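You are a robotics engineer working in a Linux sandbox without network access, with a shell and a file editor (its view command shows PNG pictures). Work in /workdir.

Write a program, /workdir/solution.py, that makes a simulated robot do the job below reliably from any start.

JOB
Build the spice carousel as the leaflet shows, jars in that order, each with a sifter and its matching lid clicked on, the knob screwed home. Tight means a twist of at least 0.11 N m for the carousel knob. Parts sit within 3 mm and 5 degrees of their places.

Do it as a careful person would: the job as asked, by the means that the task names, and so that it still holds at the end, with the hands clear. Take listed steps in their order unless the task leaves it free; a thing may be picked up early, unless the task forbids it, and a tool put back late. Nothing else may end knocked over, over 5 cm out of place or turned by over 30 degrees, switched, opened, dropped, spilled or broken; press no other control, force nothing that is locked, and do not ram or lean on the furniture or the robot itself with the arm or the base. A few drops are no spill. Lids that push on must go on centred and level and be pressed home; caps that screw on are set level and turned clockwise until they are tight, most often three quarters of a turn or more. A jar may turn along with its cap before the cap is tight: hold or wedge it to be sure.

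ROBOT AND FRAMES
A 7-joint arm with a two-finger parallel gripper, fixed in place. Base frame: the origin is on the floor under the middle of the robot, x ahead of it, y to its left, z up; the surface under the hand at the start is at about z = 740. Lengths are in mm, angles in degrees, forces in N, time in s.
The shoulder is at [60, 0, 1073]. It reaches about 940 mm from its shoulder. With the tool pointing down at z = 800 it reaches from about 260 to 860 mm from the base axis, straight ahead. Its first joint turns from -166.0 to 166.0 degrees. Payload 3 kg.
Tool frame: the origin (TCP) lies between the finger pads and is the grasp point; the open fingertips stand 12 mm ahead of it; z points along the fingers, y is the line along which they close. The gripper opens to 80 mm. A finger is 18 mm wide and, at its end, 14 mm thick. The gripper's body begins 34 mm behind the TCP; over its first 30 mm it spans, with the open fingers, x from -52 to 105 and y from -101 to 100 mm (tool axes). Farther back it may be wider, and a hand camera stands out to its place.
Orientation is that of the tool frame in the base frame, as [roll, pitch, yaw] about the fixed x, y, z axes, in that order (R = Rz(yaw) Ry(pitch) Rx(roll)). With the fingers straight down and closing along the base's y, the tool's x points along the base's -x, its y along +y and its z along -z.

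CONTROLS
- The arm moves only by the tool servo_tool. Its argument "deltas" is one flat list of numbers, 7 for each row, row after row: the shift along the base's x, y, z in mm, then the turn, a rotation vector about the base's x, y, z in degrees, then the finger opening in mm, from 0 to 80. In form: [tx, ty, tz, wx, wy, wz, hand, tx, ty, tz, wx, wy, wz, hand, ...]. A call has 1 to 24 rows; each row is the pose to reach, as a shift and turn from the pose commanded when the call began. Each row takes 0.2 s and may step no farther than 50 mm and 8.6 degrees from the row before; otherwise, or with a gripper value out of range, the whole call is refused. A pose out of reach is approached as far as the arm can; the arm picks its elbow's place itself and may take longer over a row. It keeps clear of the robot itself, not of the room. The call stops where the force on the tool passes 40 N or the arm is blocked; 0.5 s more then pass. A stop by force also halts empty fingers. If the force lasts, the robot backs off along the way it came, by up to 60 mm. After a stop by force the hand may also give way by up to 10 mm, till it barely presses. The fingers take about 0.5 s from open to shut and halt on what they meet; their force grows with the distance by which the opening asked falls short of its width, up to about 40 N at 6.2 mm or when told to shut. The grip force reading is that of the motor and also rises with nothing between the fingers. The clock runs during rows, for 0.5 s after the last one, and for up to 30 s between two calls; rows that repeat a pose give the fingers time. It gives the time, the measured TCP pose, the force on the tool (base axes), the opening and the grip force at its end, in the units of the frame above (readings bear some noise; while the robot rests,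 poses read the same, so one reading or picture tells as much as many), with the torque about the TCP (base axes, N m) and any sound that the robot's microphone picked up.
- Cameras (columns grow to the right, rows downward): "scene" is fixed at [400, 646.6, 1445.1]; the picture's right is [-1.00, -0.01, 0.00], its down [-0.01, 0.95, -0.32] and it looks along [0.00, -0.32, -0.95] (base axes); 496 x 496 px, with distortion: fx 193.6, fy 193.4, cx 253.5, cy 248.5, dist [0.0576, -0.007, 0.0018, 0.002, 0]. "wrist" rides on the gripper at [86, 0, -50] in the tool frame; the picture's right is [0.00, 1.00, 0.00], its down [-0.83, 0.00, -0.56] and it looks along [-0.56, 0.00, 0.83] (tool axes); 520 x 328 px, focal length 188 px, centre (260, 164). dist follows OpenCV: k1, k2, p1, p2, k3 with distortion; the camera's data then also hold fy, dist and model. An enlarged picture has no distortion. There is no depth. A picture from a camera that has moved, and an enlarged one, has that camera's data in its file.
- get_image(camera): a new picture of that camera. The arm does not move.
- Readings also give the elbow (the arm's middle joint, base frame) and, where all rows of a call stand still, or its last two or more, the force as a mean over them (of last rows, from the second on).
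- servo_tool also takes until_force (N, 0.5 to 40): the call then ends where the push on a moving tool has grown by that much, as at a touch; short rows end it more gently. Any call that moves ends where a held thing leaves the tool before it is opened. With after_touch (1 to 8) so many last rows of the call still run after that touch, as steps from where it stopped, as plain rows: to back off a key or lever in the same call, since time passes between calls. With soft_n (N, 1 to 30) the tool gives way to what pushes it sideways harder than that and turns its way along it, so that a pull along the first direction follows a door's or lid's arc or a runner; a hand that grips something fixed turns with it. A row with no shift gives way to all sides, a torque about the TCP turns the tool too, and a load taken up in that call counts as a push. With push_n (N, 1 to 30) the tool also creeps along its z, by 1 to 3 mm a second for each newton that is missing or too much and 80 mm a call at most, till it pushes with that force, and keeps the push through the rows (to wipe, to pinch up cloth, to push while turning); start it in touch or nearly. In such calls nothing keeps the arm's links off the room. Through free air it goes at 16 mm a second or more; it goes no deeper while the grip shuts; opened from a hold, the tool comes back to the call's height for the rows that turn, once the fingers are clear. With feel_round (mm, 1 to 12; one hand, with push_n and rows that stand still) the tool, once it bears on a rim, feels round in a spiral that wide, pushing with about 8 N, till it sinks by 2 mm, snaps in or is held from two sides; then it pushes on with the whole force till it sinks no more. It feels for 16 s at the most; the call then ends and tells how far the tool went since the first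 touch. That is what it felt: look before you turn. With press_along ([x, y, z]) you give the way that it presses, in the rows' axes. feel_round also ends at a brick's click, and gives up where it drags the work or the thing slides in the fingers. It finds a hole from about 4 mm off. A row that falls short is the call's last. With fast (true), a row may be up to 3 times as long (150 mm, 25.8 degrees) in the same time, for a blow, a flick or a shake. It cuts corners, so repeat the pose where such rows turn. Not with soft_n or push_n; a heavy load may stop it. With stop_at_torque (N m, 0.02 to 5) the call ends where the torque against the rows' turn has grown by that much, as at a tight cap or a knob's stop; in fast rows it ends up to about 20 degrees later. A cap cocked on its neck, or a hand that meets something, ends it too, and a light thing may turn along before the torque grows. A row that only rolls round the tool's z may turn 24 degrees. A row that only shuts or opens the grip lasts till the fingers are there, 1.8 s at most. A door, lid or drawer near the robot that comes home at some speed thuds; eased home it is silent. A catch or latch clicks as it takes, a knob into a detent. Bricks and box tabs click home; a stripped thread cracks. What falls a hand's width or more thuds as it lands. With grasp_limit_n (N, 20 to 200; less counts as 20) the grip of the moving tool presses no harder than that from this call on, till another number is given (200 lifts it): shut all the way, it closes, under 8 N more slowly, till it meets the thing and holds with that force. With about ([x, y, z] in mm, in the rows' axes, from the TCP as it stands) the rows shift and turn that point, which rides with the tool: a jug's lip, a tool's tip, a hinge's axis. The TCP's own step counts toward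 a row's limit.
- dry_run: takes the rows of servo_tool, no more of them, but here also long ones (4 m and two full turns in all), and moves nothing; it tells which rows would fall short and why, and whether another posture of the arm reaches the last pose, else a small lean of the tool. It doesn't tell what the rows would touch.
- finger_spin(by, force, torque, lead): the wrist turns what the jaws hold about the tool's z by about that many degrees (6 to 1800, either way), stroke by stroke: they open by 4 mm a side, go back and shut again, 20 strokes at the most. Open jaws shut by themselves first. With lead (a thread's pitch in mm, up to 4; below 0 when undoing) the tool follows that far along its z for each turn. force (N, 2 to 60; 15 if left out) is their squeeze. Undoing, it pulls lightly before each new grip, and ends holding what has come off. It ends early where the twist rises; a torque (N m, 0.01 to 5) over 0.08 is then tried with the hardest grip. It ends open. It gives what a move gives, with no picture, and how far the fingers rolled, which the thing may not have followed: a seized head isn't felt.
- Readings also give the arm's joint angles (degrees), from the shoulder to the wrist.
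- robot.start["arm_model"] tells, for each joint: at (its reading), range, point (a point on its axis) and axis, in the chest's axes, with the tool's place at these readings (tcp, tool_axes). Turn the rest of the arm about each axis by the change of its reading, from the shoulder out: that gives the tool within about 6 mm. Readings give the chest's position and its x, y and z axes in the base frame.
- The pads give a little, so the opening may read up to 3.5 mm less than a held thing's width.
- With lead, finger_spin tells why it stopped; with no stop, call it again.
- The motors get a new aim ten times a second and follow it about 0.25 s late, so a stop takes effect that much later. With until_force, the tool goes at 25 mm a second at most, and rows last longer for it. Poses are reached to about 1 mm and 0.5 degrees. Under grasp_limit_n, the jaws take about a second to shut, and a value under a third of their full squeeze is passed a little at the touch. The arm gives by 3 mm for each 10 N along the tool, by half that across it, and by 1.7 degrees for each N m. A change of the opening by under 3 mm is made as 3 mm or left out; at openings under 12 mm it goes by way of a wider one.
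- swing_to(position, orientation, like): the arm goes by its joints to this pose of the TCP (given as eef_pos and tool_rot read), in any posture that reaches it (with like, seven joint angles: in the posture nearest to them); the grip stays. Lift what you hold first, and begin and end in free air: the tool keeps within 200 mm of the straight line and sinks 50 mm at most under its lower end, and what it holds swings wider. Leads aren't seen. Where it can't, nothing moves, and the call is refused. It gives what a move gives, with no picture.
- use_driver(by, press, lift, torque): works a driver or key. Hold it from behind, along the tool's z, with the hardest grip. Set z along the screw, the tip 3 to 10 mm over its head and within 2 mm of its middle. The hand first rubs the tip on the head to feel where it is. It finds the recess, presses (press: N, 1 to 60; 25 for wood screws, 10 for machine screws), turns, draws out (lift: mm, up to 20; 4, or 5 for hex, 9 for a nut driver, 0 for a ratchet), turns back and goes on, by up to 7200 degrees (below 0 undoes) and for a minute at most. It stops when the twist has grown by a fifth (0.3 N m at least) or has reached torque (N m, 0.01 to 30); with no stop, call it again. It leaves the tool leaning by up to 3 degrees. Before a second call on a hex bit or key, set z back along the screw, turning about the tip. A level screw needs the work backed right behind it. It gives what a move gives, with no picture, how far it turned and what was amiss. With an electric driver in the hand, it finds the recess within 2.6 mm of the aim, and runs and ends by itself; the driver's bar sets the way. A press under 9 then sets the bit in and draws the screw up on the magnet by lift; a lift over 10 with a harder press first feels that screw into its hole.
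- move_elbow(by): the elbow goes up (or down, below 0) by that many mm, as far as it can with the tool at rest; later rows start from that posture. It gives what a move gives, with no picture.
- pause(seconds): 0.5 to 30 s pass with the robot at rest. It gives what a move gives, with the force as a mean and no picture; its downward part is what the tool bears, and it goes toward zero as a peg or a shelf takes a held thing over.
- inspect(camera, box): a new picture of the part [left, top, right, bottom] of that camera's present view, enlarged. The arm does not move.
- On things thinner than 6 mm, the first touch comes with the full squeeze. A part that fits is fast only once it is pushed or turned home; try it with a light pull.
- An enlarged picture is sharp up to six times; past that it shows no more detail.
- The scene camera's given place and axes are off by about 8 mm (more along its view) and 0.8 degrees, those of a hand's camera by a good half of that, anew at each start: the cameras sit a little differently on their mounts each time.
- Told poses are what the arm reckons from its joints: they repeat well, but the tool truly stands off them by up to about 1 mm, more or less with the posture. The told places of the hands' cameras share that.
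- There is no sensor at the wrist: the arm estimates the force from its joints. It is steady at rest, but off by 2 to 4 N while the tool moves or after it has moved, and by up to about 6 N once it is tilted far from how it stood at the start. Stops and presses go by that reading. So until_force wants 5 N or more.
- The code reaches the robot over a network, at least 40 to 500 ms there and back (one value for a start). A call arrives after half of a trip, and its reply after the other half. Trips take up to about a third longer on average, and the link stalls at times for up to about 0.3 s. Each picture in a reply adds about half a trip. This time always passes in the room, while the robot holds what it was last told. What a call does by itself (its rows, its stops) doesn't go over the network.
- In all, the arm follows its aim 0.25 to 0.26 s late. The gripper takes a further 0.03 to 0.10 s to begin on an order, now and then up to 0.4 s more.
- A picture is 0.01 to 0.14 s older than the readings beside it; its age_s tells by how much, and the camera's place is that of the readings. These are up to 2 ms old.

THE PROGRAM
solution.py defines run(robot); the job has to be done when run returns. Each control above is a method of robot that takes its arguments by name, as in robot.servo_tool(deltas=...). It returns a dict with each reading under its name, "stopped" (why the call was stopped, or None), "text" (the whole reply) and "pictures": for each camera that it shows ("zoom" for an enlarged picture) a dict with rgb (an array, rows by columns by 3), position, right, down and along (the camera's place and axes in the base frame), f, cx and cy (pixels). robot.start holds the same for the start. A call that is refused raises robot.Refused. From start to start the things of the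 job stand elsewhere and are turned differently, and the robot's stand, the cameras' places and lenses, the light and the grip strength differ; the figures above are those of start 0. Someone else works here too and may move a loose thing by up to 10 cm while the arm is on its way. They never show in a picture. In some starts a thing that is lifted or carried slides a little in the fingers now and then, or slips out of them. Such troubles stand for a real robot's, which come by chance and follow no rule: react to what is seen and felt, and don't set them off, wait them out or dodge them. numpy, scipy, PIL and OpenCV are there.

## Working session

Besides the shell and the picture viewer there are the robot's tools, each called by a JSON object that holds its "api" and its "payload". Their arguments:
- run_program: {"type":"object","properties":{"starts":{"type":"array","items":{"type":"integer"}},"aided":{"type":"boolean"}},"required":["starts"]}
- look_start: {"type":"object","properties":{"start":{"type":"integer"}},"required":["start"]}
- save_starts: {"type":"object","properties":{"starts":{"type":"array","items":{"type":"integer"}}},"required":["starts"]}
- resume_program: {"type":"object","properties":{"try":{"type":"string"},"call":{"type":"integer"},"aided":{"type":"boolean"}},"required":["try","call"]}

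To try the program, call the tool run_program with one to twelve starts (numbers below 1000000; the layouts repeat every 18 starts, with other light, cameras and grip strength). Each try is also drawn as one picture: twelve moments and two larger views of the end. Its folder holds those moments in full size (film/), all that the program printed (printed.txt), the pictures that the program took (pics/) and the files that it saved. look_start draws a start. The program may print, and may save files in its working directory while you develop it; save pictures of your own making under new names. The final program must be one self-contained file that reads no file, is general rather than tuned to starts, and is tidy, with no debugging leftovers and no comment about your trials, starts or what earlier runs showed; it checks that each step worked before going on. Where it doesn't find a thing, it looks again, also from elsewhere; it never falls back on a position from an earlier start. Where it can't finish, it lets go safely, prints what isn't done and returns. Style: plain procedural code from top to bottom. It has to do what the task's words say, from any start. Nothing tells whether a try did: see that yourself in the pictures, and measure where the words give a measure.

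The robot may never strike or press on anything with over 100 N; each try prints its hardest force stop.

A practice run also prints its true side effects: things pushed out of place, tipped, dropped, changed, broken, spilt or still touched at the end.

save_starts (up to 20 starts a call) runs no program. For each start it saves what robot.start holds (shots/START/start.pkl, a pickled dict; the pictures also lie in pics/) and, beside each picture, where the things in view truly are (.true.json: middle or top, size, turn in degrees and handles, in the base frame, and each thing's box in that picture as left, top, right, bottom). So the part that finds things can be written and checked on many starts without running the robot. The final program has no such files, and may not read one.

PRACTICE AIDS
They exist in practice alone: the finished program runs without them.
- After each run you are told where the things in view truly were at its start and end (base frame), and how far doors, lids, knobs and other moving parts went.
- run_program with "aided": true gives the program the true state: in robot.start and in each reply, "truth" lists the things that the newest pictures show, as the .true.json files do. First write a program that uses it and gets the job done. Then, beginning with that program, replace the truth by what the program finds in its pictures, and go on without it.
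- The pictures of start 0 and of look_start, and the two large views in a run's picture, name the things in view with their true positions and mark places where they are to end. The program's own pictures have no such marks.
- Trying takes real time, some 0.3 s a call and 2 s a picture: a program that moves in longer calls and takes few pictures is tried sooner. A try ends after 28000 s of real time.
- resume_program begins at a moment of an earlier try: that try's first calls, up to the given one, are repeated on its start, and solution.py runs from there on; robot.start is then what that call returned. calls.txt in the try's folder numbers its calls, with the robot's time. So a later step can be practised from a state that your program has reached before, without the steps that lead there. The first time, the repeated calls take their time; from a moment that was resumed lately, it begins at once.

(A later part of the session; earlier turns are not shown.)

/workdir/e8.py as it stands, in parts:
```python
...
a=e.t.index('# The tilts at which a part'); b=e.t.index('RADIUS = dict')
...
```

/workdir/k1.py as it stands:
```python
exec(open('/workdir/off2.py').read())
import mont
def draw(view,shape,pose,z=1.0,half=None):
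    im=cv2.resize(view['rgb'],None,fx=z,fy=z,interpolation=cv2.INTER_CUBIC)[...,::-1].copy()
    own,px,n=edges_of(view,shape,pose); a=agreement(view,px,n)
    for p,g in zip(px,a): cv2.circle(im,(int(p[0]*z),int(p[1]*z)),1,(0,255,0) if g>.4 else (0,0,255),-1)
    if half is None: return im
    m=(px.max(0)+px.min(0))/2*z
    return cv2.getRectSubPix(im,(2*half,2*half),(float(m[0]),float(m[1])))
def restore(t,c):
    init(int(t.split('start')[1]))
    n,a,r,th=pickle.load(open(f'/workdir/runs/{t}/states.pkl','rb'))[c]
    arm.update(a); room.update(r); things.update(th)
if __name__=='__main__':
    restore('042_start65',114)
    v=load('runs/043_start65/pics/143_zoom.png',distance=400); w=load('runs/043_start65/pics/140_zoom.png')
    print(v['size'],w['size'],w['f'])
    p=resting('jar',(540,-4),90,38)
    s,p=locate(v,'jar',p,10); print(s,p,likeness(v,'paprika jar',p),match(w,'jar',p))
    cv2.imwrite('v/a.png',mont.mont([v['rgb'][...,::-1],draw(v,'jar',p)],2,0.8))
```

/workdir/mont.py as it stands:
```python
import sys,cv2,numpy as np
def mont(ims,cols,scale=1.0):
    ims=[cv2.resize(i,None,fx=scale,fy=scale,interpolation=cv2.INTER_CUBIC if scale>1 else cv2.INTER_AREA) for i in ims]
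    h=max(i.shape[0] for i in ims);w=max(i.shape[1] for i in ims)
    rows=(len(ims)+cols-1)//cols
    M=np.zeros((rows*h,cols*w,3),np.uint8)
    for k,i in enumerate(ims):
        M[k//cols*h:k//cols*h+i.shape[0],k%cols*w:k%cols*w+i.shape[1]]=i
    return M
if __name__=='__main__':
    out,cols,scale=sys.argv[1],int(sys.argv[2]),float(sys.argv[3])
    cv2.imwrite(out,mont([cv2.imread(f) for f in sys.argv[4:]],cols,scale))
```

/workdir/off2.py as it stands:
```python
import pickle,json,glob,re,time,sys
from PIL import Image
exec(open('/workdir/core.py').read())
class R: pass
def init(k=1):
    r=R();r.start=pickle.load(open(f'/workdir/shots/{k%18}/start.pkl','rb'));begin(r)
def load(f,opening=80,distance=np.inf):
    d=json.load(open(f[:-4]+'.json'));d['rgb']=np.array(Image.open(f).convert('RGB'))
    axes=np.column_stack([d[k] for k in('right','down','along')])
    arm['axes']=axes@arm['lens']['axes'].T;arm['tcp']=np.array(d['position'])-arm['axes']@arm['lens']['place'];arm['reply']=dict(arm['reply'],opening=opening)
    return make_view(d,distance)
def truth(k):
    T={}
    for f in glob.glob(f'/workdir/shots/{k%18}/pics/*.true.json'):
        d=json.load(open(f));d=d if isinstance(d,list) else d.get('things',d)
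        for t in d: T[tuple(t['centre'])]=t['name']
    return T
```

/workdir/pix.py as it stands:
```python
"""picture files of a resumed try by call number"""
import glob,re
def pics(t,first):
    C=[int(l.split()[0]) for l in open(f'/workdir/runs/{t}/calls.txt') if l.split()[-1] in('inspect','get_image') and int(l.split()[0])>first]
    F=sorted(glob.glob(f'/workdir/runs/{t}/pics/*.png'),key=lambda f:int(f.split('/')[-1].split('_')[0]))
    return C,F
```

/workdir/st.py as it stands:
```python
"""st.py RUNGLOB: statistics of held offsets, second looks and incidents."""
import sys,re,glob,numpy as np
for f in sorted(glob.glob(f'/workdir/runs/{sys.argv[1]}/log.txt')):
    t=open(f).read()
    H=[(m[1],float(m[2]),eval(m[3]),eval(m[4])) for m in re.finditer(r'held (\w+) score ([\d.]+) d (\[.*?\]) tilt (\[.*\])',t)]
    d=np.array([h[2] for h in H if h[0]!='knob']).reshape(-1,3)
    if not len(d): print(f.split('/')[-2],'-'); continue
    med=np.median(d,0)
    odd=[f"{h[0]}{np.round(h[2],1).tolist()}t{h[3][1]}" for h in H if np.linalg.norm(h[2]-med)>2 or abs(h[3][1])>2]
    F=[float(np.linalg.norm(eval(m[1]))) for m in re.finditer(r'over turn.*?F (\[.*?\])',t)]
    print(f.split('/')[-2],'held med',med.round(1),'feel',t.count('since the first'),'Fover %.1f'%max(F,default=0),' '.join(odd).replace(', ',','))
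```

{"api": "run_program", "payload": {"starts": [63,65,66,78,79,80,81,82,83,84,85,86]}}

```text
start 63: the program ran to its end; ended at 983 s after 517 calls; force stops 0; side effects: none; picture: runs/052_start63/film.png
truly, at the start (base frame, mm): carousel base middle [621.0, 23.0, 831.0], turned 99.0 degrees; glide ring middle [413.0, 192.0, 745.0], turned -118.0 degrees; carousel deck middle [678.0, 313.0, 761.0], turned 20.0 degrees; carousel column middle [527.0, 219.0, 784.0], turned 159.0 degrees; brass carousel collar middle [504.0, 409.0, 744.0], turned -13.0 degrees; sage spice jar middle [903.0, -319.0, 779.0], turned 107.0 degrees; spice sifter middle [743.0, -221.0, 747.0], turned 71.0 degrees; paprika spice jar middle [740.0, -455.0, 779.0], turned -42.0 degrees; spice sifter middle [765.0, -32.0, 747.0], turned 16.0 degrees; turmeric spice jar middle [824.0, -286.0, 779.0], turned 71.0 degrees; spice sifter middle [450.0, -247.0, 747.0], turned 126.0 degrees; garlic spice jar middle [770.0, -100.0, 779.0], turned -67.0 degrees; spice sifter middle [591.0, -450.0, 747.0], turned 16.0 degrees; pepper spice jar middle [650.0, -122.0, 779.0], turned 70.0 degrees; spice sifter middle [406.0, -379.0, 747.0], turned 3.0 degrees; carousel knob middle [762.0, 61.0, 757.0], turned 121.0 degrees
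truly, at the end (base frame, mm): carousel base middle [621.0, 23.0, 831.0], turned 99.0 degrees; carousel deck middle [622.0, 24.0, 789.0], turned 19.0 degrees; carousel column middle [621.0, 24.0, 854.0], turned 158.0 degrees; brass carousel collar middle [622.0, 23.0, 902.0], turned -17.0 degrees; sage spice jar middle [680.0, 25.0, 815.0], turned 11.0 degrees; paprika spice jar middle [637.0, 79.0, 815.0], turned -13.0 degrees; turmeric spice jar middle [573.0, 57.0, 815.0], turned 144.0 degrees; garlic spice jar middle [575.0, -11.0, 815.0], turned -97.0 degrees; pepper spice jar middle [640.0, -31.0, 815.0], turned 79.0 degrees; carousel knob middle [621.0, 23.0, 925.0], turned 8.0 degrees; green spice lid middle [680.0, 25.0, 855.0], turned -135.0 degrees; red spice lid middle [637.0, 79.0, 855.0], turned 56.0 degrees; yellow spice lid middle [573.0, 57.0, 855.0], turned -8.0 degrees; white spice lid middle [575.0, -11.0, 855.0], turned 24.0 degrees; black spice lid middle [640.0, -31.0, 855.0], turned -71.0 degrees; spice carousel leaflet middle [964.0, 46.0, 873.0], turned -89.0 degrees
The carousel is built.

start 65: the program ran to its end; ended at 1085 s after 479 calls; force stops 0; side effects: none; picture: runs/052_start65/film.png
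truly, at the start (base frame, mm): carousel base middle [569.0, 449.0, 831.0], turned 43.0 degrees; glide ring middle [287.0, 807.0, 745.0], turned -20.0 degrees; carousel deck middle [329.0, 602.0, 761.0], turned 146.0 degrees; carousel column middle [157.0, 527.0, 784.0], turned -37.0 degrees; brass carousel collar middle [395.0, 467.0, 744.0], turned -145.0 degrees; sage spice jar middle [463.0, 171.0, 779.0], turned -59.0 degrees; spice sifter middle [542.0, 629.0, 747.0], turned 78.0 degrees; paprika spice jar middle [580.0, 26.0, 779.0], turned -140.0 degrees; spice sifter middle [908.0, 122.0, 747.0], turned -101.0 degrees; turmeric spice jar middle [715.0, 409.0, 779.0], turned 47.0 degrees; spice sifter middle [450.0, 365.0, 747.0], turned 12.0 degrees; garlic spice jar middle [675.0, 225.0, 779.0], turned 58.0 degrees; spice sifter middle [701.0, 332.0, 747.0], turned 137.0 degrees; pepper spice jar middle [885.0, 240.0, 779.0], turned -179.0 degrees; spice sifter middle [511.0, 231.0, 747.0], turned 21.0 degrees; carousel knob middle [480.0, 659.0, 757.0], turned -142.0 degrees
truly, at the end (base frame, mm): carousel base middle [569.0, 449.0, 831.0], turned 43.0 degrees; carousel deck middle [569.0, 450.0, 789.0], turned 145.0 degrees; carousel column middle [569.0, 449.0, 854.0], turned -38.0 degrees; brass carousel collar middle [569.0, 449.0, 902.0], turned -136.0 degrees; sage spice jar middle [625.0, 432.0, 815.0], turned 105.0 degrees; paprika spice jar middle [604.0, 497.0, 815.0], turned 20.0 degrees; turmeric spice jar middle [536.0, 495.0, 815.0], turned -104.0 degrees; garlic spice jar middle [516.0, 431.0, 815.0], turned 127.0 degrees; pepper spice jar middle [571.0, 391.0, 815.0], turned -90.0 degrees; carousel knob middle [569.0, 449.0,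 925.0], turned -141.0 degrees; green spice lid middle [625.0, 432.0, 855.0], turned -104.0 degrees; red spice lid middle [604.0, 497.0, 855.0], turned 77.0 degrees; yellow spice lid middle [536.0, 495.0, 855.0], turned -166.0 degrees; white spice lid middle [516.0, 431.0, 855.0], turned -53.0 degrees; black spice lid middle [571.0, 391.0, 855.0], turned -60.0 degrees; spice carousel leaflet middle [715.0, 689.0, 873.0], turned -45.0 degrees
pepper sifter: the move ended early (stopped in row 5: the held thing left the tool; the commanded pose is now the measured one)
The carousel is built.

start 66: the program ran to its end; ended at 1639 s after 702 calls; force stops 0; side effects: none; picture: runs/052_start66/film.png
truly, at the start (base frame, mm): carousel base middle [715.0, 30.0, 831.0], turned -164.0 degrees; glide ring middle [565.0, 467.0, 745.0], turned 166.0 degrees; carousel deck middle [565.0, 259.0, 761.0], turned -79.0 degrees; carousel column middle [830.0, 228.0, 784.0], turned -7.0 degrees; brass carousel collar middle [470.0, 521.0, 744.0], turned -127.0 degrees; sage spice jar middle [555.0, -236.0, 779.0], turned -125.0 degrees; spice sifter middle [634.0, -292.0, 747.0], turned 82.0 degrees; paprika spice jar middle [428.0, -472.0, 779.0], turned 14.0 degrees; spice sifter middle [722.0, -141.0, 747.0], turned -167.0 degrees; turmeric spice jar middle [714.0, -215.0, 779.0], turned 59.0 degrees; spice sifter middle [860.0, -353.0, 747.0], turned 25.0 degrees; garlic spice jar middle [519.0, -58.0, 779.0], turned -130.0 degrees; spice sifter middle [638.0, -386.0, 747.0], turned -80.0 degrees; pepper spice jar middle [536.0, -449.0, 779.0], turned -102.0 degrees; spice sifter middle [857.0, -292.0, 747.0], turned -172.0 degrees; carousel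 knob middle [713.0, 455.0, 757.0], turned -129.0 degrees
truly, at the end (base frame, mm): carousel base middle [715.0, 30.0, 831.0], turned -164.0 degrees; carousel deck middle [715.0, 29.0, 789.0], turned -77.0 degrees; carousel column middle [715.0, 30.0, 854.0], turned -6.0 degrees; brass carousel collar middle [715.0, 30.0, 902.0], turned -128.0 degrees; sage spice jar middle [767.0, 7.0, 815.0], turned 62.0 degrees; paprika spice jar middle [752.0, 73.0, 815.0], turned 159.0 degrees; turmeric spice jar middle [685.0, 79.0, 815.0], turned 139.0 degrees; garlic spice jar middle [657.0, 17.0, 815.0], turned -21.0 degrees; pepper spice jar middle [709.0, -28.0, 815.0], turned -12.0 degrees; carousel knob middle [715.0, 30.0, 925.0], turned -128.0 degrees; green spice lid middle [767.0, 7.0, 855.0], turned -56.0 degrees; red spice lid middle [752.0, 73.0, 855.0], turned -172.0 degrees; yellow spice lid middle [685.0, 79.0, 855.0], turned -178.0 degrees; white spice lid middle [657.0, 17.0, 855.0], turned 19.0 degrees; black spice lid middle [709.0, -28.0, 855.0], turned -153.0 degrees; spice carousel leaflet middle [964.0, 36.0, 873.0], turned -89.0 degrees
deck: it doesn't go on
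paprika jar: it doesn't go on
pepper sifter: the move ended early (stopped in row 7: the held thing left the tool; the commanded pose is now the measured one)
pepper lid: the move ended early (stopped in row 9: the held thing left the tool; the commanded pose is now the measured one)
The carousel is built.

start 78: the program ran to its end; ended at 922 s after 454 calls; force stops 0; side effects: none; picture: runs/052_start78/film.png
truly, at the start (base frame, mm): carousel base middle [389.0, 402.0, 831.0], turned -88.0 degrees; glide ring middle [250.0, 515.0, 745.0], turned 74.0 degrees; carousel deck middle [216.0, 780.0, 761.0], turned -125.0 degrees; carousel column middle [585.0, 607.0, 784.0], turned -9.0 degrees; brass carousel collar middle [-7.0, 738.0, 744.0], turned 44.0 degrees; sage spice jar middle [819.0, 267.0, 779.0], turned -148.0 degrees; spice sifter middle [329.0, 246.0, 747.0], turned -133.0 degrees; paprika spice jar middle [764.0, 199.0, 779.0], turned -112.0 degrees; spice sifter middle [798.0, 449.0, 747.0], turned -99.0 degrees; turmeric spice jar middle [621.0, 383.0, 779.0], turned -121.0 degrees; spice sifter middle [660.0, 522.0, 747.0], turned 0.0 degrees; garlic spice jar middle [916.0, 167.0, 779.0], turned -59.0 degrees; spice sifter middle [579.0, 325.0, 747.0], turned 99.0 degrees; pepper spice jar middle [724.0, 409.0, 779.0], turned -142.0 degrees; spice sifter middle [533.0, 510.0, 747.0], turned 3.0 degrees; carousel knob middle [384.0, 639.0, 757.0], turned 140.0 degrees
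truly, at the end (base frame, mm): carousel base middle [389.0, 402.0, 831.0], turned -88.0 degrees; carousel deck middle [388.0, 402.0, 789.0], turned -124.0 degrees; carousel column middle [388.0, 402.0, 854.0], turned -14.0 degrees; brass carousel collar middle [389.0, 402.0, 902.0], turned 44.0 degrees; sage spice jar middle [447.0, 406.0, 815.0], turned 157.0 degrees; paprika spice jar middle [405.0, 459.0, 815.0], turned -81.0 degrees; turmeric spice jar middle [339.0, 436.0, 815.0], turned -1.0 degrees; garlic spice jar middle [342.0, 367.0, 815.0], turned -3.0 degrees; pepper spice jar middle [408.0, 349.0, 815.0], turned -152.0 degrees; carousel knob middle [389.0, 402.0, 925.0], turned 142.0 degrees; green spice lid middle [447.0, 406.0, 855.0], turned 52.0 degrees; red spice lid middle [405.0, 459.0, 855.0], turned -164.0 degrees; yellow spice lid middle [339.0, 436.0, 855.0], turned 47.0 degrees; white spice lid middle [342.0, 367.0, 855.0], turned 71.0 degrees; black spice lid middle [408.0, 349.0, 855.0], turned 79.0 degrees
The carousel is built.

start 79: the program ran to its end; ended at 1131 s after 503 calls; force stops 0; side effects: none; picture: runs/052_start79/film.png
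truly, at the start (base frame, mm): carousel base middle [737.0, -142.0, 831.0], turned 9.0 degrees; glide ring middle [530.0, 170.0, 745.0], turned -49.0 degrees; carousel deck middle [516.0, 8.0, 761.0], turned 2.0 degrees; carousel column middle [692.0, 42.0, 784.0], turned -144.0 degrees; brass carousel collar middle [810.0, 268.0, 744.0], turned -92.0 degrees; sage spice jar middle [653.0, -473.0, 779.0], turned -130.0 degrees; spice sifter middle [459.0, -269.0, 747.0], turned -149.0 degrees; paprika spice jar middle [788.0, -462.0, 779.0], turned 76.0 degrees; spice sifter middle [775.0, -371.0, 747.0], turned -180.0 degrees; turmeric spice jar middle [370.0, -176.0, 779.0], turned 170.0 degrees; spice sifter middle [554.0, -179.0, 747.0], turned 155.0 degrees; garlic spice jar middle [646.0, -687.0, 779.0], turned -4.0 degrees; spice sifter middle [672.0, -375.0, 747.0], turned 12.0 degrees; pepper spice jar middle [536.0, -511.0, 779.0], turned -50.0 degrees; spice sifter middle [579.0, -315.0, 747.0], turned -48.0 degrees; carousel knob middle [768.0, 14.0, 757.0], turned -61.0 degrees
truly, at the end (base frame, mm): carousel base middle [737.0, -142.0, 831.0], turned 9.0 degrees; carousel deck middle [738.0, -141.0, 789.0], turned 6.0 degrees; carousel column middle [737.0, -142.0, 854.0], turned -154.0 degrees; brass carousel collar middle [737.0, -142.0, 902.0], turned -89.0 degrees; sage spice jar middle [794.0, -153.0, 815.0], turned 48.0 degrees; paprika spice jar middle [767.0, -90.0, 815.0], turned 80.0 degrees; turmeric spice jar middle [698.0, -98.0, 815.0], turned -130.0 degrees; garlic spice jar middle [685.0, -165.0, 815.0], turned 120.0 degrees; pepper spice jar middle [744.0, -199.0, 815.0], turned -40.0 degrees; carousel knob middle [737.0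, -142.0, 925.0], turned -57.0 degrees; green spice lid middle [794.0, -153.0, 855.0], turned -112.0 degrees; red spice lid middle [767.0, -90.0, 855.0], turned -31.0 degrees; yellow spice lid middle [698.0, -98.0, 855.0], turned -70.0 degrees; white spice lid middle [685.0, -165.0, 855.0], turned 158.0 degrees; black spice lid middle [744.0, -199.0, 855.0], turned 99.0 degrees; spice carousel leaflet middle [953.0, -61.0, 873.0], turned -92.0 degrees
The carousel is built.

start 80: the program ran to its end; ended at 1010 s after 474 calls; force stops 0; side effects: none; picture: runs/052_start80/film.png
truly, at the start (base frame, mm): carousel base middle [625.0, -72.0, 831.0], turned -89.0 degrees; glide ring middle [748.0, 216.0, 745.0], turned -85.0 degrees; carousel deck middle [482.0, 162.0, 761.0], turned -154.0 degrees; carousel column middle [774.0, -55.0, 784.0], turned -122.0 degrees; brass carousel collar middle [662.0, 209.0, 744.0], turned 159.0 degrees; sage spice jar middle [380.0, -497.0, 779.0], turned -94.0 degrees; spice sifter middle [743.0, -511.0, 747.0], turned -33.0 degrees; paprika spice jar middle [808.0, -375.0, 779.0], turned 63.0 degrees; spice sifter middle [807.0, -202.0, 747.0], turned 161.0 degrees; turmeric spice jar middle [702.0, -376.0, 779.0], turned -41.0 degrees; spice sifter middle [811.0, -268.0, 747.0], turned 25.0 degrees; garlic spice jar middle [492.0, -169.0, 779.0], turned -143.0 degrees; spice sifter middle [610.0, -234.0, 747.0], turned 154.0 degrees; pepper spice jar middle [817.0, -131.0, 779.0], turned -19.0 degrees; spice sifter middle [574.0, -485.0, 747.0], turned 54.0 degrees; carousel knob middle [413.0, 367.0, 757.0], turned -66.0 degrees
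truly, at the end (base frame, mm): carousel base middle [626.0, -74.0, 831.0], turned -89.0 degrees; carousel deck middle [625.0, -73.0, 789.0], turned -151.0 degrees; carousel column middle [626.0, -74.0, 854.0], turned -117.0 degrees; brass carousel collar middle [626.0, -74.0, 902.0], turned 160.0 degrees; sage spice jar middle [678.0, -97.0, 815.0], turned -143.0 degrees; paprika spice jar middle [665.0, -30.0, 815.0], turned 34.0 degrees; turmeric spice jar middle [597.0, -23.0, 815.0], turned -5.0 degrees; garlic spice jar middle [569.0, -83.0, 815.0], turned -40.0 degrees; pepper spice jar middle [618.0, -130.0, 815.0], turned 31.0 degrees; carousel knob middle [626.0, -74.0, 925.0], turned -67.0 degrees; green spice lid middle [678.0, -97.0, 855.0], turned -124.0 degrees; red spice lid middle [665.0, -30.0, 855.0], turned 132.0 degrees; yellow spice lid middle [597.0, -23.0, 855.0], turned -2.0 degrees; white spice lid middle [569.0, -83.0, 855.0], turned 103.0 degrees; black spice lid middle [618.0, -130.0, 855.0], turned 80.0 degrees; spice carousel leaflet middle [964.0, -75.0, 873.0], turned -90.0 degrees
The carousel is built.

start 81: the program ran to its end; ended at 928 s after 492 calls; force stops 0; side effects: none; picture: runs/052_start81/film.png
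truly, at the start (base frame, mm): carousel base middle [621.0, 23.0, 831.0], turned 99.0 degrees; glide ring middle [413.0, 192.0, 745.0], turned -118.0 degrees; carousel deck middle [678.0, 313.0, 761.0], turned 20.0 degrees; carousel column middle [527.0, 219.0, 784.0], turned 159.0 degrees; brass carousel collar middle [504.0, 409.0, 744.0], turned -13.0 degrees; sage spice jar middle [903.0, -319.0, 779.0], turned 107.0 degrees; spice sifter middle [743.0, -221.0, 747.0], turned 71.0 degrees; paprika spice jar middle [740.0, -455.0, 779.0], turned -42.0 degrees; spice sifter middle [765.0, -32.0, 747.0], turned 16.0 degrees; turmeric spice jar middle [824.0, -286.0, 779.0], turned 71.0 degrees; spice sifter middle [450.0, -247.0, 747.0], turned 126.0 degrees; garlic spice jar middle [770.0, -100.0, 779.0], turned -67.0 degrees; spice sifter middle [591.0, -450.0, 747.0], turned 16.0 degrees; pepper spice jar middle [650.0, -122.0, 779.0], turned 70.0 degrees; spice sifter middle [406.0, -379.0, 747.0], turned 3.0 degrees; carousel knob middle [762.0, 61.0, 757.0], turned 121.0 degrees
truly, at the end (base frame, mm): carousel base middle [622.0, 23.0, 831.0], turned 99.0 degrees; carousel deck middle [622.0, 24.0, 789.0], turned 22.0 degrees; carousel column middle [622.0, 23.0, 854.0], turned 158.0 degrees; brass carousel collar middle [621.0, 23.0, 902.0], turned -17.0 degrees; sage spice jar middle [679.0, 28.0, 815.0], turned 7.0 degrees; paprika spice jar middle [635.0, 80.0, 815.0], turned -11.0 degrees; turmeric spice jar middle [572.0, 53.0, 815.0], turned 138.0 degrees; garlic spice jar middle [577.0, -14.0, 815.0], turned -86.0 degrees; pepper spice jar middle [644.0, -30.0, 815.0], turned 52.0 degrees; carousel knob middle [622.0, 23.0, 925.0], turned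 149.0 degrees; green spice lid middle [679.0, 28.0, 855.0], turned -125.0 degrees; red spice lid middle [635.0, 80.0, 855.0], turned 65.0 degrees; yellow spice lid middle [572.0, 53.0, 855.0], turned -7.0 degrees; white spice lid middle [577.0, -14.0, 855.0], turned 174.0 degrees; black spice lid middle [644.0, -30.0, 855.0], turned -64.0 degrees; spice carousel leaflet middle [964.0, 46.0, 873.0], turned -89.0 degrees
The carousel is built.

start 82: the program ran to its end; ended at 937 s after 486 calls; force stops 0; side effects: none; picture: runs/052_start82/film.png
truly, at the start (base frame, mm): carousel base middle [608.0, 73.0, 831.0], turned -97.0 degrees; glide ring middle [421.0, 520.0, 745.0], turned -70.0 degrees; carousel deck middle [586.0, 316.0, 761.0], turned 132.0 degrees; carousel column middle [824.0, 356.0, 784.0], turned 11.0 degrees; brass carousel collar middle [694.0, 539.0, 744.0], turned -19.0 degrees; sage spice jar middle [754.0, 67.0, 779.0], turned 67.0 degrees; spice sifter middle [799.0, 138.0, 747.0], turned 1.0 degrees; paprika spice jar middle [742.0, -327.0, 779.0], turned -180.0 degrees; spice sifter middle [855.0, -382.0, 747.0], turned -13.0 degrees; turmeric spice jar middle [442.0, 105.0, 779.0], turned 148.0 degrees; spice sifter middle [471.0, -10.0, 747.0], turned -11.0 degrees; garlic spice jar middle [677.0, -248.0, 779.0], turned -26.0 degrees; spice sifter middle [602.0, -69.0, 747.0], turned -49.0 degrees; pepper spice jar middle [787.0, 244.0, 779.0], turned 68.0 degrees; spice sifter middle [779.0, -239.0, 747.0], turned 173.0 degrees; carousel knob middle [753.0, 348.0, 757.0], turned -143.0 degrees
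truly, at the end (base frame, mm): carousel base middle [608.0, 73.0, 831.0], turned -97.0 degrees; carousel deck middle [606.0, 74.0, 789.0], turned 162.0 degrees; carousel column middle [607.0, 74.0, 854.0], turned 7.0 degrees; brass carousel collar middle [607.0, 73.0, 902.0], turned -15.0 degrees; sage spice jar middle [665.0, 74.0, 815.0], turned 70.0 degrees; paprika spice jar middle [625.0, 130.0, 815.0], turned -163.0 degrees; turmeric spice jar middle [560.0, 108.0, 815.0], turned -141.0 degrees; garlic spice jar middle [560.0, 40.0, 815.0], turned 92.0 degrees; pepper spice jar middle [625.0, 18.0, 815.0], turned -134.0 degrees; carousel knob middle [608.0, 73.0, 925.0], turned -135.0 degrees; green spice lid middle [665.0, 74.0, 855.0], turned -51.0 degrees; red spice lid middle [625.0, 130.0, 855.0], turned -56.0 degrees; yellow spice lid middle [560.0, 108.0, 855.0], turned 176.0 degrees; white spice lid middle [560.0, 40.0, 855.0], turned 141.0 degrees; black spice lid middle [625.0, 18.0, 855.0], turned 53.0 degrees; spice carousel leaflet middle [964.0, 75.0, 873.0], turned -90.0 degrees
The carousel is built.

start 83: the program ran to its end; ended at 907 s after 463 calls; force stops 0; side effects: none; picture: runs/052_start83/film.png
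truly, at the start (base frame, mm): carousel base middle [569.0, 449.0, 831.0], turned 43.0 degrees; glide ring middle [287.0, 807.0, 745.0], turned -20.0 degrees; carousel deck middle [329.0, 602.0, 761.0], turned 146.0 degrees; carousel column middle [157.0, 527.0, 784.0], turned -37.0 degrees; brass carousel collar middle [395.0, 467.0, 744.0], turned -145.0 degrees; sage spice jar middle [463.0, 171.0, 779.0], turned -59.0 degrees; spice sifter middle [542.0, 629.0, 747.0], turned 78.0 degrees; paprika spice jar middle [580.0, 26.0, 779.0], turned -140.0 degrees; spice sifter middle [908.0, 122.0, 747.0], turned -101.0 degrees; turmeric spice jar middle [715.0, 409.0, 779.0], turned 47.0 degrees; spice sifter middle [450.0, 365.0, 747.0], turned 12.0 degrees; garlic spice jar middle [675.0, 225.0, 779.0], turned 58.0 degrees; spice sifter middle [701.0, 332.0, 747.0], turned 137.0 degrees; pepper spice jar middle [885.0, 240.0, 779.0], turned -179.0 degrees; spice sifter middle [511.0, 231.0, 747.0], turned 21.0 degrees; carousel knob middle [480.0, 659.0, 757.0], turned -142.0 degrees
truly, at the end (base frame, mm): carousel base middle [569.0, 449.0, 831.0], turned 43.0 degrees; carousel deck middle [568.0, 449.0, 789.0], turned 147.0 degrees; carousel column middle [569.0, 449.0, 854.0], turned -30.0 degrees; brass carousel collar middle [569.0, 449.0, 902.0], turned -130.0 degrees; sage spice jar middle [624.0, 433.0, 815.0], turned 109.0 degrees; paprika spice jar middle [600.0, 497.0, 815.0], turned 20.0 degrees; turmeric spice jar middle [532.0, 494.0, 815.0], turned -100.0 degrees; garlic spice jar middle [514.0, 428.0, 815.0], turned 130.0 degrees; pepper spice jar middle [571.0, 390.0, 815.0], turned -39.0 degrees; carousel knob middle [569.0, 449.0,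 925.0], turned -142.0 degrees; green spice lid middle [624.0, 433.0, 855.0], turned -105.0 degrees; red spice lid middle [600.0, 497.0, 855.0], turned 77.0 degrees; yellow spice lid middle [532.0, 494.0, 855.0], turned -169.0 degrees; white spice lid middle [514.0, 428.0, 855.0], turned -52.0 degrees; black spice lid middle [571.0, 390.0, 855.0], turned 88.0 degrees; spice carousel leaflet middle [715.0, 689.0, 873.0], turned -45.0 degrees
The carousel is built.

start 84: the program ran to its end; ended at 933 s after 488 calls; force stops 0; side effects: none; picture: runs/052_start84/film.png
truly, at the start (base frame, mm): carousel base middle [715.0, 30.0, 831.0], turned -164.0 degrees; glide ring middle [565.0, 466.0, 745.0], turned 166.0 degrees; carousel deck middle [565.0, 259.0, 761.0], turned -79.0 degrees; carousel column middle [830.0, 228.0, 784.0], turned -7.0 degrees; brass carousel collar middle [470.0, 521.0, 744.0], turned -127.0 degrees; sage spice jar middle [555.0, -236.0, 779.0], turned -125.0 degrees; spice sifter middle [633.0, -292.0, 747.0], turned 82.0 degrees; paprika spice jar middle [428.0, -472.0, 779.0], turned 14.0 degrees; spice sifter middle [722.0, -141.0, 747.0], turned -167.0 degrees; turmeric spice jar middle [714.0, -215.0, 779.0], turned 59.0 degrees; spice sifter middle [860.0, -353.0, 747.0], turned 25.0 degrees; garlic spice jar middle [519.0, -58.0, 779.0], turned -130.0 degrees; spice sifter middle [638.0, -386.0, 747.0], turned -80.0 degrees; pepper spice jar middle [536.0, -449.0, 779.0], turned -102.0 degrees; spice sifter middle [857.0, -292.0, 747.0], turned -172.0 degrees; carousel knob middle [713.0, 455.0, 757.0], turned -129.0 degrees
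truly, at the end (base frame, mm): carousel base middle [715.0, 30.0, 831.0], turned -164.0 degrees; carousel deck middle [715.0, 30.0, 789.0], turned -96.0 degrees; carousel column middle [714.0, 30.0, 854.0], turned -35.0 degrees; brass carousel collar middle [714.0, 30.0, 902.0], turned -123.0 degrees; sage spice jar middle [757.0, -8.0, 815.0], turned -136.0 degrees; paprika spice jar middle [766.0, 59.0, 815.0], turned 170.0 degrees; turmeric spice jar middle [703.0, 88.0, 815.0], turned 132.0 degrees; garlic spice jar middle [658.0, 37.0, 815.0], turned -124.0 degrees; pepper spice jar middle [691.0, -22.0, 815.0], turned -74.0 degrees; carousel knob middle [715.0, 30.0, 925.0], turned -132.0 degrees; green spice lid middle [757.0, -8.0, 855.0], turned -67.0 degrees; red spice lid middle [766.0, 59.0, 855.0], turned 175.0 degrees; yellow spice lid middle [703.0, 88.0, 855.0], turned 165.0 degrees; white spice lid middle [658.0, 37.0, 855.0], turned -144.0 degrees; black spice lid middle [691.0, -22.0, 855.0], turned 54.0 degrees; spice carousel leaflet middle [964.0, 35.0, 873.0], turned -89.0 degrees
The carousel is built.

start 85: the program ran to its end; ended at 890 s after 475 calls; force stops 0; side effects: none; picture: runs/052_start85/film.png
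truly, at the start (base frame, mm): carousel base middle [594.0, 80.0, 831.0], turned -89.0 degrees; glide ring middle [572.0, 454.0, 745.0], turned 81.0 degrees; carousel deck middle [569.0, 289.0, 761.0], turned 3.0 degrees; carousel column middle [823.0, 115.0, 784.0], turned 104.0 degrees; brass carousel collar middle [690.0, 489.0, 744.0], turned 128.0 degrees; sage spice jar middle [808.0, -394.0, 779.0], turned -94.0 degrees; spice sifter middle [614.0, -252.0, 747.0], turned 35.0 degrees; paprika spice jar middle [694.0, -427.0, 779.0], turned -11.0 degrees; spice sifter middle [904.0, -215.0, 747.0], turned -8.0 degrees; turmeric spice jar middle [840.0, -220.0, 779.0], turned -19.0 degrees; spice sifter middle [674.0, -48.0, 747.0], turned 53.0 degrees; garlic spice jar middle [770.0, -39.0, 779.0], turned -23.0 degrees; spice sifter middle [794.0, -139.0, 747.0], turned -75.0 degrees; pepper spice jar middle [595.0, -161.0, 779.0], turned -114.0 degrees; spice sifter middle [483.0, -230.0, 747.0], turned -178.0 degrees; carousel knob middle [751.0, 268.0, 757.0], turned 155.0 degrees
truly, at the end (base frame, mm): carousel base middle [594.0, 80.0, 831.0], turned -89.0 degrees; carousel deck middle [595.0, 81.0, 789.0], turned 7.0 degrees; carousel column middle [595.0, 81.0, 854.0], turned 105.0 degrees; brass carousel collar middle [594.0, 80.0, 902.0], turned 129.0 degrees; sage spice jar middle [651.0, 70.0, 815.0], turned 168.0 degrees; paprika spice jar middle [622.0, 132.0, 815.0], turned 28.0 degrees; turmeric spice jar middle [554.0, 123.0, 815.0], turned -2.0 degrees; garlic spice jar middle [541.0, 57.0, 815.0], turned -160.0 degrees; pepper spice jar middle [600.0, 23.0, 815.0], turned -99.0 degrees; carousel knob middle [594.0, 80.0, 925.0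], turned 159.0 degrees; green spice lid middle [651.0, 70.0, 855.0], turned -32.0 degrees; red spice lid middle [622.0, 132.0, 855.0], turned -149.0 degrees; yellow spice lid middle [554.0, 123.0, 855.0], turned 38.0 degrees; white spice lid middle [541.0, 57.0, 855.0], turned 141.0 degrees; black spice lid middle [600.0, 23.0, 855.0], turned -159.0 degrees; spice carousel leaflet middle [964.0, 75.0, 873.0], turned -90.0 degrees
The carousel is built.

start 86: the program ran to its end; ended at 941 s after 513 calls; force stops 0; side effects: none; picture: runs/052_start86/film.png
truly, at the start (base frame, mm): carousel base middle [661.0, -22.0, 831.0], turned 3.0 degrees; glide ring middle [760.0, 241.0, 745.0], turned 88.0 degrees; carousel deck middle [502.0, 245.0, 761.0], turned -25.0 degrees; carousel column middle [801.0, -197.0, 784.0], turned 152.0 degrees; brass carousel collar middle [668.0, 478.0, 744.0], turned -24.0 degrees; sage spice jar middle [530.0, -235.0, 779.0], turned 168.0 degrees; spice sifter middle [505.0, -60.0, 747.0], turned 93.0 degrees; paprika spice jar middle [586.0, -497.0, 779.0], turned -124.0 degrees; spice sifter middle [616.0, -248.0, 747.0], turned 102.0 degrees; turmeric spice jar middle [643.0, -174.0, 779.0], turned -171.0 degrees; spice sifter middle [503.0, -153.0, 747.0], turned 163.0 degrees; garlic spice jar middle [642.0, -394.0, 779.0], turned -170.0 degrees; spice sifter middle [471.0, -363.0, 747.0], turned 170.0 degrees; pepper spice jar middle [689.0, -559.0, 779.0], turned 82.0 degrees; spice sifter middle [732.0, -215.0, 747.0], turned 56.0 degrees; carousel knob middle [856.0, 385.0, 757.0], turned 60.0 degrees
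truly, at the end (base frame, mm): carousel base middle [656.0, -28.0, 831.0], turned -3.0 degrees; carousel deck middle [657.0, -29.0, 789.0], turned -36.0 degrees; carousel column middle [655.0, -28.0, 854.0], turned 151.0 degrees; brass carousel collar middle [655.0, -28.0, 902.0], turned -39.0 degrees; sage spice jar middle [711.0, -11.0, 815.0], turned 115.0 degrees; paprika spice jar middle [655.0, 30.0, 815.0], turned -90.0 degrees; turmeric spice jar middle [602.0, -10.0, 815.0], turned -122.0 degrees; garlic spice jar middle [622.0, -75.0, 815.0], turned -27.0 degrees; pepper spice jar middle [690.0, -75.0, 815.0], turned 23.0 degrees; carousel knob middle [656.0, -28.0, 925.0], turned 57.0 degrees; green spice lid middle [711.0, -11.0, 855.0], turned 47.0 degrees; red spice lid middle [655.0, 30.0, 855.0], turned -10.0 degrees; yellow spice lid middle [602.0, -10.0, 855.0], turned -83.0 degrees; white spice lid middle [622.0, -75.0, 855.0], turned -38.0 degrees; black spice lid middle [690.0, -75.0, 855.0], turned -89.0 degrees; spice carousel leaflet middle [955.0, -20.0, 873.0], turned -90.0 degrees
The carousel is built.
```

```bash
cd /workdir && python st.py '052*'; echo; awk '/STATE deck/{f=1} /STATE turmeric jar/{f=0} f' runs/052_start66/log.txt | grep -v elbow | cut -c1-230
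```

```text
052_start63 held med [ 0.1 -0.5 -0.5] feel 0 Fover 3.3 
052_start65 held med [ 0.3 -0.1 -0.6] feel 0 Fover 2.8 
052_start66 held med [ 0.4 -0.2 -0.9] feel 7 Fover 3.2 jar[-6.6,-0.4,-10.5]t0.0
052_start78 held med [ 0.2  0.2 -0.3] feel 0 Fover 3.2 knob[-1.8,-0.3,0.5]t0.0
052_start79 held med [ 0.2 -0.1 -0.6] feel 0 Fover 4.6 
052_start80 held med [ 0.7 -0.3 -1.4] feel 1 Fover 4.9 
052_start81 held med [ 0.5 -0.8 -0.8] feel 0 Fover 2.7 
052_start82 held med [ 0.3  0.3 -0.6] feel 0 Fover 2.7 
052_start83 held med [ 0.7 -0.3 -1.6] feel 0 Fover 3.2 
052_start84 held med [ 0.5  0.4 -0.6] feel 0 Fover 3.4 
052_start85 held med [ 0.7  0.1 -1.6] feel 0 Fover 3.5 
052_start86 held med [ 0.3 -0.  -1. ] feel 1 Fover 3.1 

 141.3 c63   STATE deck
 141.3 c63   pick deck [565.0, 260.0, 740.0] r568 ('turn -75 lean 38', [0.0, 0.0, 36.0], 0, 0)
 145.7 c66      see deck 20 score 0.88 d [-0.03, 0.1, -0.08] 
 148.4 c68      see deck 6 score 0.85 d [-0.49, -0.18, -0.01] 
 155.3 c71      ! [565.3, 260.0, 797.1] F [-0.3, 1.6, -0.8] open 0.0 ['stopped in row 3: the held thing left the tool; the commanded pose is now the measured one']
 159.2 c73   pick deck [565.0, 260.0, 740.0] r568 ('turn -75 lean 38', [0.0, 0.0, 36.0], 0, 0)
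 162.0 c76      see deck 20 score 0.88 d [0.45, -0.37, -1.27] 
 164.8 c78      see deck 6 score 0.16 d [5.33, 2.0, -22.73] 
 167.8 c79   pick deck [565.0, 260.0, 740.0] r568 ('turn -75 lean 38', [0.0, 0.0, 36.0], 0, 0)
 171.0 c82      see deck 20 score 0.16 d [2.37, 7.61, -19.51] 
 178.7 c85   suspects deck 27 [[532.0, 220.0]]
 181.5 c87      examine deck score 0.87 [532.0, 221.0, 740.0, 0.0, 0.0] tilt 0
 181.5 c87   pick deck [532.0, 221.0, 740.0] r521 ('turn 90 lean 38', [0.0, 0.0, 36.0], 0, 0)
 185.6 c90      see deck 20 score 0.86 d [0.04, -0.16, 0.0] 
 188.2 c92      see deck 6 score 0.85 d [0.17, 0.19, 0.01] 
 198.2 c97      held deck score 0.78 d [-0.24, -0.06, -0.27] tilt [0.0, 0.0]
 198.2 c98      see rod 7 score 0.40 d [-5.73, -1.46, 0.0] 
 204.9 c101     over turn 113 lean 38.2 F [0.1, -1.4, -2.5] open 27.6
 207.1 c102     ! [708.1, 29.1, 957.5] F [-0.1, -0.7, -0.6] open 27.6 ['stopped in row 6: the force on the tool changed by as much as was asked; the commanded pose now lies on the ro']
 207.1 c102     down left 14.5 foot 181.2 F [-0.1, -0.7, -0.6] open 27.6
 224.6 c103     ! [707.3, 25.9, 957.2] F [2.5, 0.9, 5.2] open 27.9 ['the tool went since the first touch: [-0.8, -3.3, -0.1]']
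 226.1 c104     ! [707.1, 25.8, 957.2] F [0.5, -0.2, 0.8] open 27.6 ['stopped in row 3: the force on the tool changed by as much as was asked; the commanded pose now lies on the ro']
 226.1 c104     down left 14.2 foot 180.9 F [0.5, -0.2, 0.8] open 27.6
 243.5 c105     ! [706.4, 22.8, 957.0] F [3.5, 0.0, 4.7] open 27.6 ['the tool went since the first touch: [-0.4, -2.7, -0.1]']
 245.0 c106     ! [705.8, 22.5, 957.0] F [1.9, -0.3, -0.3] open 27.6 ['stopped in row 3: the force on the tool changed by as much as was asked; the commanded pose now lies on the ro']
 245.0 c106     down left 14.0 foot 180.7 F [1.9, -0.3, -0.3] open 27.6
 262.4 c107     ! [704.4, 18.8, 957.0] F [4.3, 1.1, 5.0] open 27.6 ['the tool went since the first touch: [-1.1, -3.4, -0.1]']
 262.4 c107  TROUBLE <run_path>.Trouble: it doesn't go on ['mount', 'put_on', 'lower'] [704.4, 18.8, 957.0] 27.6
 263.7 c108  set_down deck
 271.7 c111     down left 0.7 foot -0.3 F [0.3, 0.8, 1.8] open 27.9
 277.7 c115     see base 115 score 0.87 d [5.6, 1.58, 0.0] 
 280.7 c117  suspects deck 25 [[532.0, 221.0]]
 283.5 c119     examine deck score 0.87 [532.0, 221.0, 740.0, 0.0, 0.0] tilt 0
 283.5 c119  STATE deck
 283.5 c119  pick deck [532.0, 221.0, 740.0] r521 ('turn 90 lean 38', [0.0, 0.0, 36.0], 0, 0)
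 287.5 c122     see deck 20 score 0.86 d [0.03, 0.13, -0.02] 
 290.3 c124     see deck 6 score 0.85 d [0.28, -0.2, -0.01] 
 300.4 c129     held deck score 0.79 d [0.76, -0.23, -0.44] tilt [0.0, 0.0]
 300.4 c130     see rod 7 score 0.51 d [0.54, 0.35, 0.0] 
 307.3 c133     over turn 112 lean 38.1 F [-0.1, -1.2, -2.1] open 27.6
 310.3 c134     down left 0.5 foot 166.9 F [-0.2, -0.8, -1.4] open 27.6
 316.0 c135     down left 0.0 foot 121.9 F [0.0, -0.8, -0.5] open 27.6
 321.6 c136     down left -0.5 foot 76.4 F [-1.0, -0.8, -1.4] open 27.6
 324.6 c137     down left 0.6 foot 58.2 F [-0.3, 0.2, -0.8] open 27.6
 330.0 c141     see deck 9 score 0.83 d [-0.88, -0.61, -0.09] 
 330.0 c141  PLACED deck
 330.0 c141  STATE sage jar
 330.0 c141  pick sage jar [555.0, -236.0, 740.0] r548 ('turn 142 lean 25', [0.0, 0.0, 58.0], 0, 0)
 335.8 c144     see jar 20 score 0.53 d [0.41, 0.02, 0.0] 
 337.9 c146     see jar 6 score 0.51 d [0.04, 0.01, 0.0] 
 352.7 c152     held jar score 0.36 d [1.32, -0.99, -1.45] tilt [0.0, 0.0]
 352.7 c153     see pocket 7 score 0.89 d [-0.6, -0.62, 0.0] 
 359.5 c156     over turn -60 lean 24.8 F [-0.3, 1.5, 0.0] open 44.0
 362.5 c157     down left -0.3 foot 34.1 F [0.9, 0.7, 0.5] open 44.0
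 367.9 c161     see jar 9 score 0.60 d [-0.08, 1.15, 0.0] 
 367.9 c161  PLACED sage jar
 367.9 c161  STATE paprika jar
 367.9 c161  pick paprika jar [428.0, -473.0, 740.0] r599 ('turn 15 lean 25', [0.0, 0.0, 58.0], 0, 0)
 374.3 c164     see jar 20 score 0.56 d [0.33, 1.05, 0.0] 
 376.4 c166     see jar 6 score 0.57 d [-0.55, -0.07, 0.0] 
 390.5 c172     held jar score 0.35 d [-6.58, -0.43, -10.54] tilt [0.0, 0.0]
 390.5 c173     see pocket 7 score 0.81 d [-1.25, 0.54, 0.0] 
 397.4 c176     over turn 74 lean 24.9 F [-0.1, -1.8, 2.7] open 42.2
 399.0 c177     ! [756.3, 78.3, 863.0] F [0.8, -1.5, 1.4] open 42.2 ['stopped in row 4: the force on the tool changed by as much as was asked; the commanded pose now lies on the ro']
 399.0 c177     down left 20.0 foot 54.5 F [0.8, -1.5, 1.4] open 42.2
 410.7 c178     ! [760.1, 78.6, 852.3] F [-0.8, -1.7, 1.3] open 42.2 ['the tool went since the first touch: [3.8, 0.2, -10.4]', 'stopped in row 4: it sank and bears again, or is held from two sides; the commanded pose is now the m
 412.3 c179     ! [760.3, 78.4, 852.3] F [-1.3, -1.5, 0.8] open 42.2 ['stopped in row 4: the force on the tool changed by as much as was asked; the commanded pose now lies on the ro']
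 412.3 c179     down left 9.3 foot 43.8 F [-1.3, -1.5, 0.8] open 42.2
 429.5 c180     ! [759.7, 78.1, 851.1] F [1.1, -0.1, 6.8] open 42.2 ['the tool went since the first touch: [-0.8, -0.3, -1.1]']
 431.2 c181     ! [759.5, 78.1, 851.5] F [1.4, 1.2, 1.2] open 42.2 ['stopped in row 4: the force on the tool changed by as much as was asked; the commanded pose now lies on the ro']
 431.2 c181     down left 8.5 foot 43.0 F [1.4, 1.2, 1.2] open 42.2
 448.4 c182     ! [757.8, 77.4, 850.3] F [0.3, -1.2, 5.0] open 42.2 ['the tool went since the first touch: [-1.5, -0.2, -1.2]']
 448.4 c182  TROUBLE <run_path>.Trouble: it doesn't go on ['mount', 'put_on', 'lower'] [757.8, 77.4, 850.3] 42.2
 449.7 c183  set_down paprika jar
 460.8 c187     ! [428.3, -472.0, 816.3] F [-0.4, -0.4, 2.8] open 42.2 ['stopped in row 9: the force on the tool changed by as much as was asked; the commanded pose now lies on the ro']
 460.8 c187     down left 8.8 foot 7.8 F [-0.4, -0.4, 2.8] open 42.2
 468.8 c191     see deck 115 score 0.70 d [-1.41, -0.58, 0.66] 
 475.3 c193  suspects paprika jar -53 [[425.0, -478.0]]
 494.5 c195     examine paprika jar score 0.84 [425.0, -477.0, 740.0, 0.0, 0.0] tilt 0
 494.5 c195  STATE paprika jar
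 494.5 c195  pick paprika jar [425.0, -477.0, 740.0] r601 ('turn 90 lean 25', [0.0, 0.0, 58.0], 0, 0)
 501.3 c198     see jar 20 score 0.60 d [-0.56, -0.24, 0.0] 
 503.4 c200     see jar 6 score 0.54 d [0.29, 0.11, 0.0] 
 517.1 c206     held jar score 0.62 d [0.35, -0.15, -0.61] tilt [0.0, 0.0]
 517.1 c207     see pocket 7 score 0.83 d [0.55, 0.04, 0.0] 
 523.9 c210     over turn 75 lean 25.2 F [0.8, -0.6, 0.1] open 43.1
 526.8 c211     down left 0.1 foot 35.1 F [0.8, 0.3, 1.3] open 43.1
 532.1 c215     see jar 9 score 0.68 d [3.28, 0.01, 0.0] 
 532.1 c215  PLACED paprika jar
```

```bash
cd /workdir && grep -n "see rod\|see base\|since the first\|STATE\|see deck 115" runs/052_start86/log.txt | cut -c1-200 | head -50
```

```text
15:  62.2 c42      see base 115 score 0.95 d [3.5, 1.34, 0.0] 
19:  66.8 c45   STATE ring
36: 128.2 c76      see rod 7 score 0.69 d [0.39, 0.75, 0.0] 
43: 149.8 c86   STATE deck
49: 165.2 c98      see rod 7 score 0.54 d [0.31, -0.02, 0.0] 
59: 180.4 c108  STATE sage jar
71: 210.1 c129  STATE paprika jar
84: 243.8 c152  STATE turmeric jar
94: 270.2 c171  STATE garlic jar
105: 303.6 c192  STATE pepper jar
115: 334.3 c211  STATE sage sifter
125: 358.0 c230  STATE paprika sifter
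136: 384.8 c250  STATE turmeric sifter
146: 410.5 c269  STATE garlic sifter
157: 439.8 c290  STATE pepper sifter
167: 462.9 c309  STATE sage lid
180: 492.3 c330  STATE paprika lid
193: 527.3 c352  STATE turmeric lid
211: 578.1 c386  STATE garlic lid
224: 614.0 c408  STATE pepper lid
238: 645.5 c430  STATE column
243: 660.4 c441     see rod 7 score 0.79 d [-0.28, -0.91, 0.0] 
251: 684.8 c452  STATE collar
256: 700.5 c463     see rod 7 score 0.80 d [-0.11, -0.12, 0.0] 
262: 712.8 c472  STATE knob
274: 758.8 c499     see rod 7 score 0.87 d [-0.95, 0.43, 0.0] 
278: 773.2 c504     ! [656.6, -22.2, 938.9] F [4.9, -2.0, -1.1] open 36.6 ['the tool went since the first touch: [-4.8, 0.5, -3.9]', 'stopped in row 4: it sank and bears again, or is held from two sid
```

```bash
cd /workdir && awk '/STATE knob/{f=1} f' runs/052_start86/log.txt | grep -v elbow | cut -c1-260; echo; grep -B6 -A8 "since the first" runs/052_start80/log.txt | cut -c1-220; cat > m12.py <<'E'
exec(open('/workdir/k1.py').read().split("if __name__")[0])
from pix import pics
t='052_start66'; C,F=pics(t,0); M=dict(zip(C,F[-len(C):]))
t2='052_start86'; C,F=pics(t2,0); M2=dict(zip(C,F[-len(C):]))
print(M[98],M[130],M[172],M[206],[ (c,M2[c][-12:]) for c in C[-5:]])
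cv2.imwrite('v/a.png',mont.mont([cv2.imread(f) for f in (M[98],M[130],M[172],M[206],M2[498],M2[499])],3,.8))
E
OMP_NUM_THREADS=1 python m12.py
```

```text
 712.8 c472  STATE knob
 712.8 c472  pick knob [856.0, 387.0, 740.0] r885 ('turn 172 lean 38', [0.0, 0.0, 22.0], 0, 0)
 726.1 c477     see knob 20 score 0.93 d [0.9, -1.63, 0.0] 
 727.4 c479     see knob 6 score 0.74 d [0.2, 0.25, 0.0] 
 732.7 c482  set_down knob
 740.4 c485     down left 1.1 foot 0.1 F [-0.6, -0.2, 2.4] open 37.4
 743.9 c487  pick knob [726.0, 322.0, 740.0] r740 ('turn 172 lean 0', [0.0, 0.0, 22.0], 0, 0)
 748.2 c491     see knob 20 score 0.92 d [-1.91, -0.01, 0.0] 
 749.5 c493     see knob 6 score 0.91 d [-0.17, -0.12, 0.0] 
 758.8 c498     held knob score 0.75 d [0.55, -0.67, -1.85] tilt [0.0, 0.0]
 758.8 c499     see rod 7 score 0.87 d [-0.95, 0.43, 0.0] 
 762.8 c502     over turn 202 lean 0.0 F [-0.4, -1.0, 1.5] open 36.8
 765.0 c503     ! [661.4, -22.8, 943.1] F [-1.8, -0.4, 4.7] open 36.8 ['stopped in row 8: the force on the tool changed by as much as was asked; the commanded pose now lies on the ro']
 765.0 c503     down left 4.9 foot 178.9 F [-1.8, -0.4, 4.7] open 36.8
 773.2 c504     ! [656.6, -22.2, 938.9] F [4.9, -2.0, -1.1] open 36.6 ['the tool went since the first touch: [-4.8, 0.5, -3.9]', 'stopped in row 4: it sank and bears again, or is held from two sides; the commanded pose is now the measured o']
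 816.4 c505     ! [656.1, -27.5, 938.0] F [-1.4, -0.3, 0.4] open 56.2 ['fingers rolled: 720.0']
 870.3 c506     ! [655.4, -27.9, 935.9] F [-0.4, 0.8, -0.9] open 57.3 ['fingers rolled: 720.0']
 923.2 c507     ! [655.8, -28.7, 934.2] F [-0.3, 0.0, 0.5] open 57.3 ['fingers rolled: 720.0']
 936.1 c508     ! [655.9, -27.8, 934.3] F [-1.8, 0.4, 0.0] open 57.3 ['fingers rolled: 2.0', 'stopped: the twist at the wrist rose to the torque asked for']
 939.8 c512     see knob 9 score 0.83 d [-2.95, -6.24, 0.0] 
 939.8 c512  PLACED knob
 941.1 c513  END 20 {'base': [659.6, -21.9]}

 801.4 c455     see knob 6 score 0.85 d [0.07, -0.8, 0.0] 
 812.3 c460     held knob score 0.81 d [1.31, 0.59, -0.62] tilt [0.0, 0.0]
 812.3 c461     see rod 7 score 0.56 d [0.38, 0.25, 0.0] 
 817.3 c464     over turn 60 lean 0.2 F [0.3, 0.6, 0.3] open 36.7
 819.5 c465     ! [625.1, -72.8, 942.2] F [-2.5, 1.4, 2.4] open 36.7 ['stopped in row 7: the force on the tool changed by as much as was asked; the commanded pose now lies on the ro']
 819.5 c465     down left 5.1 foot 179.1 F [-2.5, 1.4, 2.4] open 36.7
 836.9 c466     ! [625.4, -73.6, 937.6] F [2.6, 1.3, 5.5] open 36.7 ['the tool went since the first touch: [0.5, -1.3, -0.1]']
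 888.6 c467     ! [625.2, -73.8, 935.3] F [-0.2, 2.0, 0.0] open 57.2 ['fingers rolled: 720.0']
 942.7 c468     ! [625.2, -73.7, 932.7] F [-1.6, 0.7, 1.9] open 57.2 ['fingers rolled: 720.0']
1003.8 c469     ! [625.5, -73.2, 930.6] F [-1.4, -0.4, 0.1] open 57.2 ['fingers rolled: 700.0', 'stopped: the twist at the wrist rose to the torque asked for']
1008.0 c473     see knob 9 score 0.89 d [1.07, -1.11, 0.0] 
1008.0 c473  PLACED knob
1009.9 c474  END 20 {'base': [625.0, -71.7]}
/workdir/runs/052_start66/pics/121_zoom.png /workdir/runs/052_start66/pics/159_zoom.png /workdir/runs/052_start66/pics/205_zoom.png /workdir/runs/052_start66/pics/243_zoom.png [(491, '538_zoom.png'), (493, '540_zoom.png'), (498, '545_zoom.png'), (499, '546_zoom.png'), (512, '563_zoom.png')]
```

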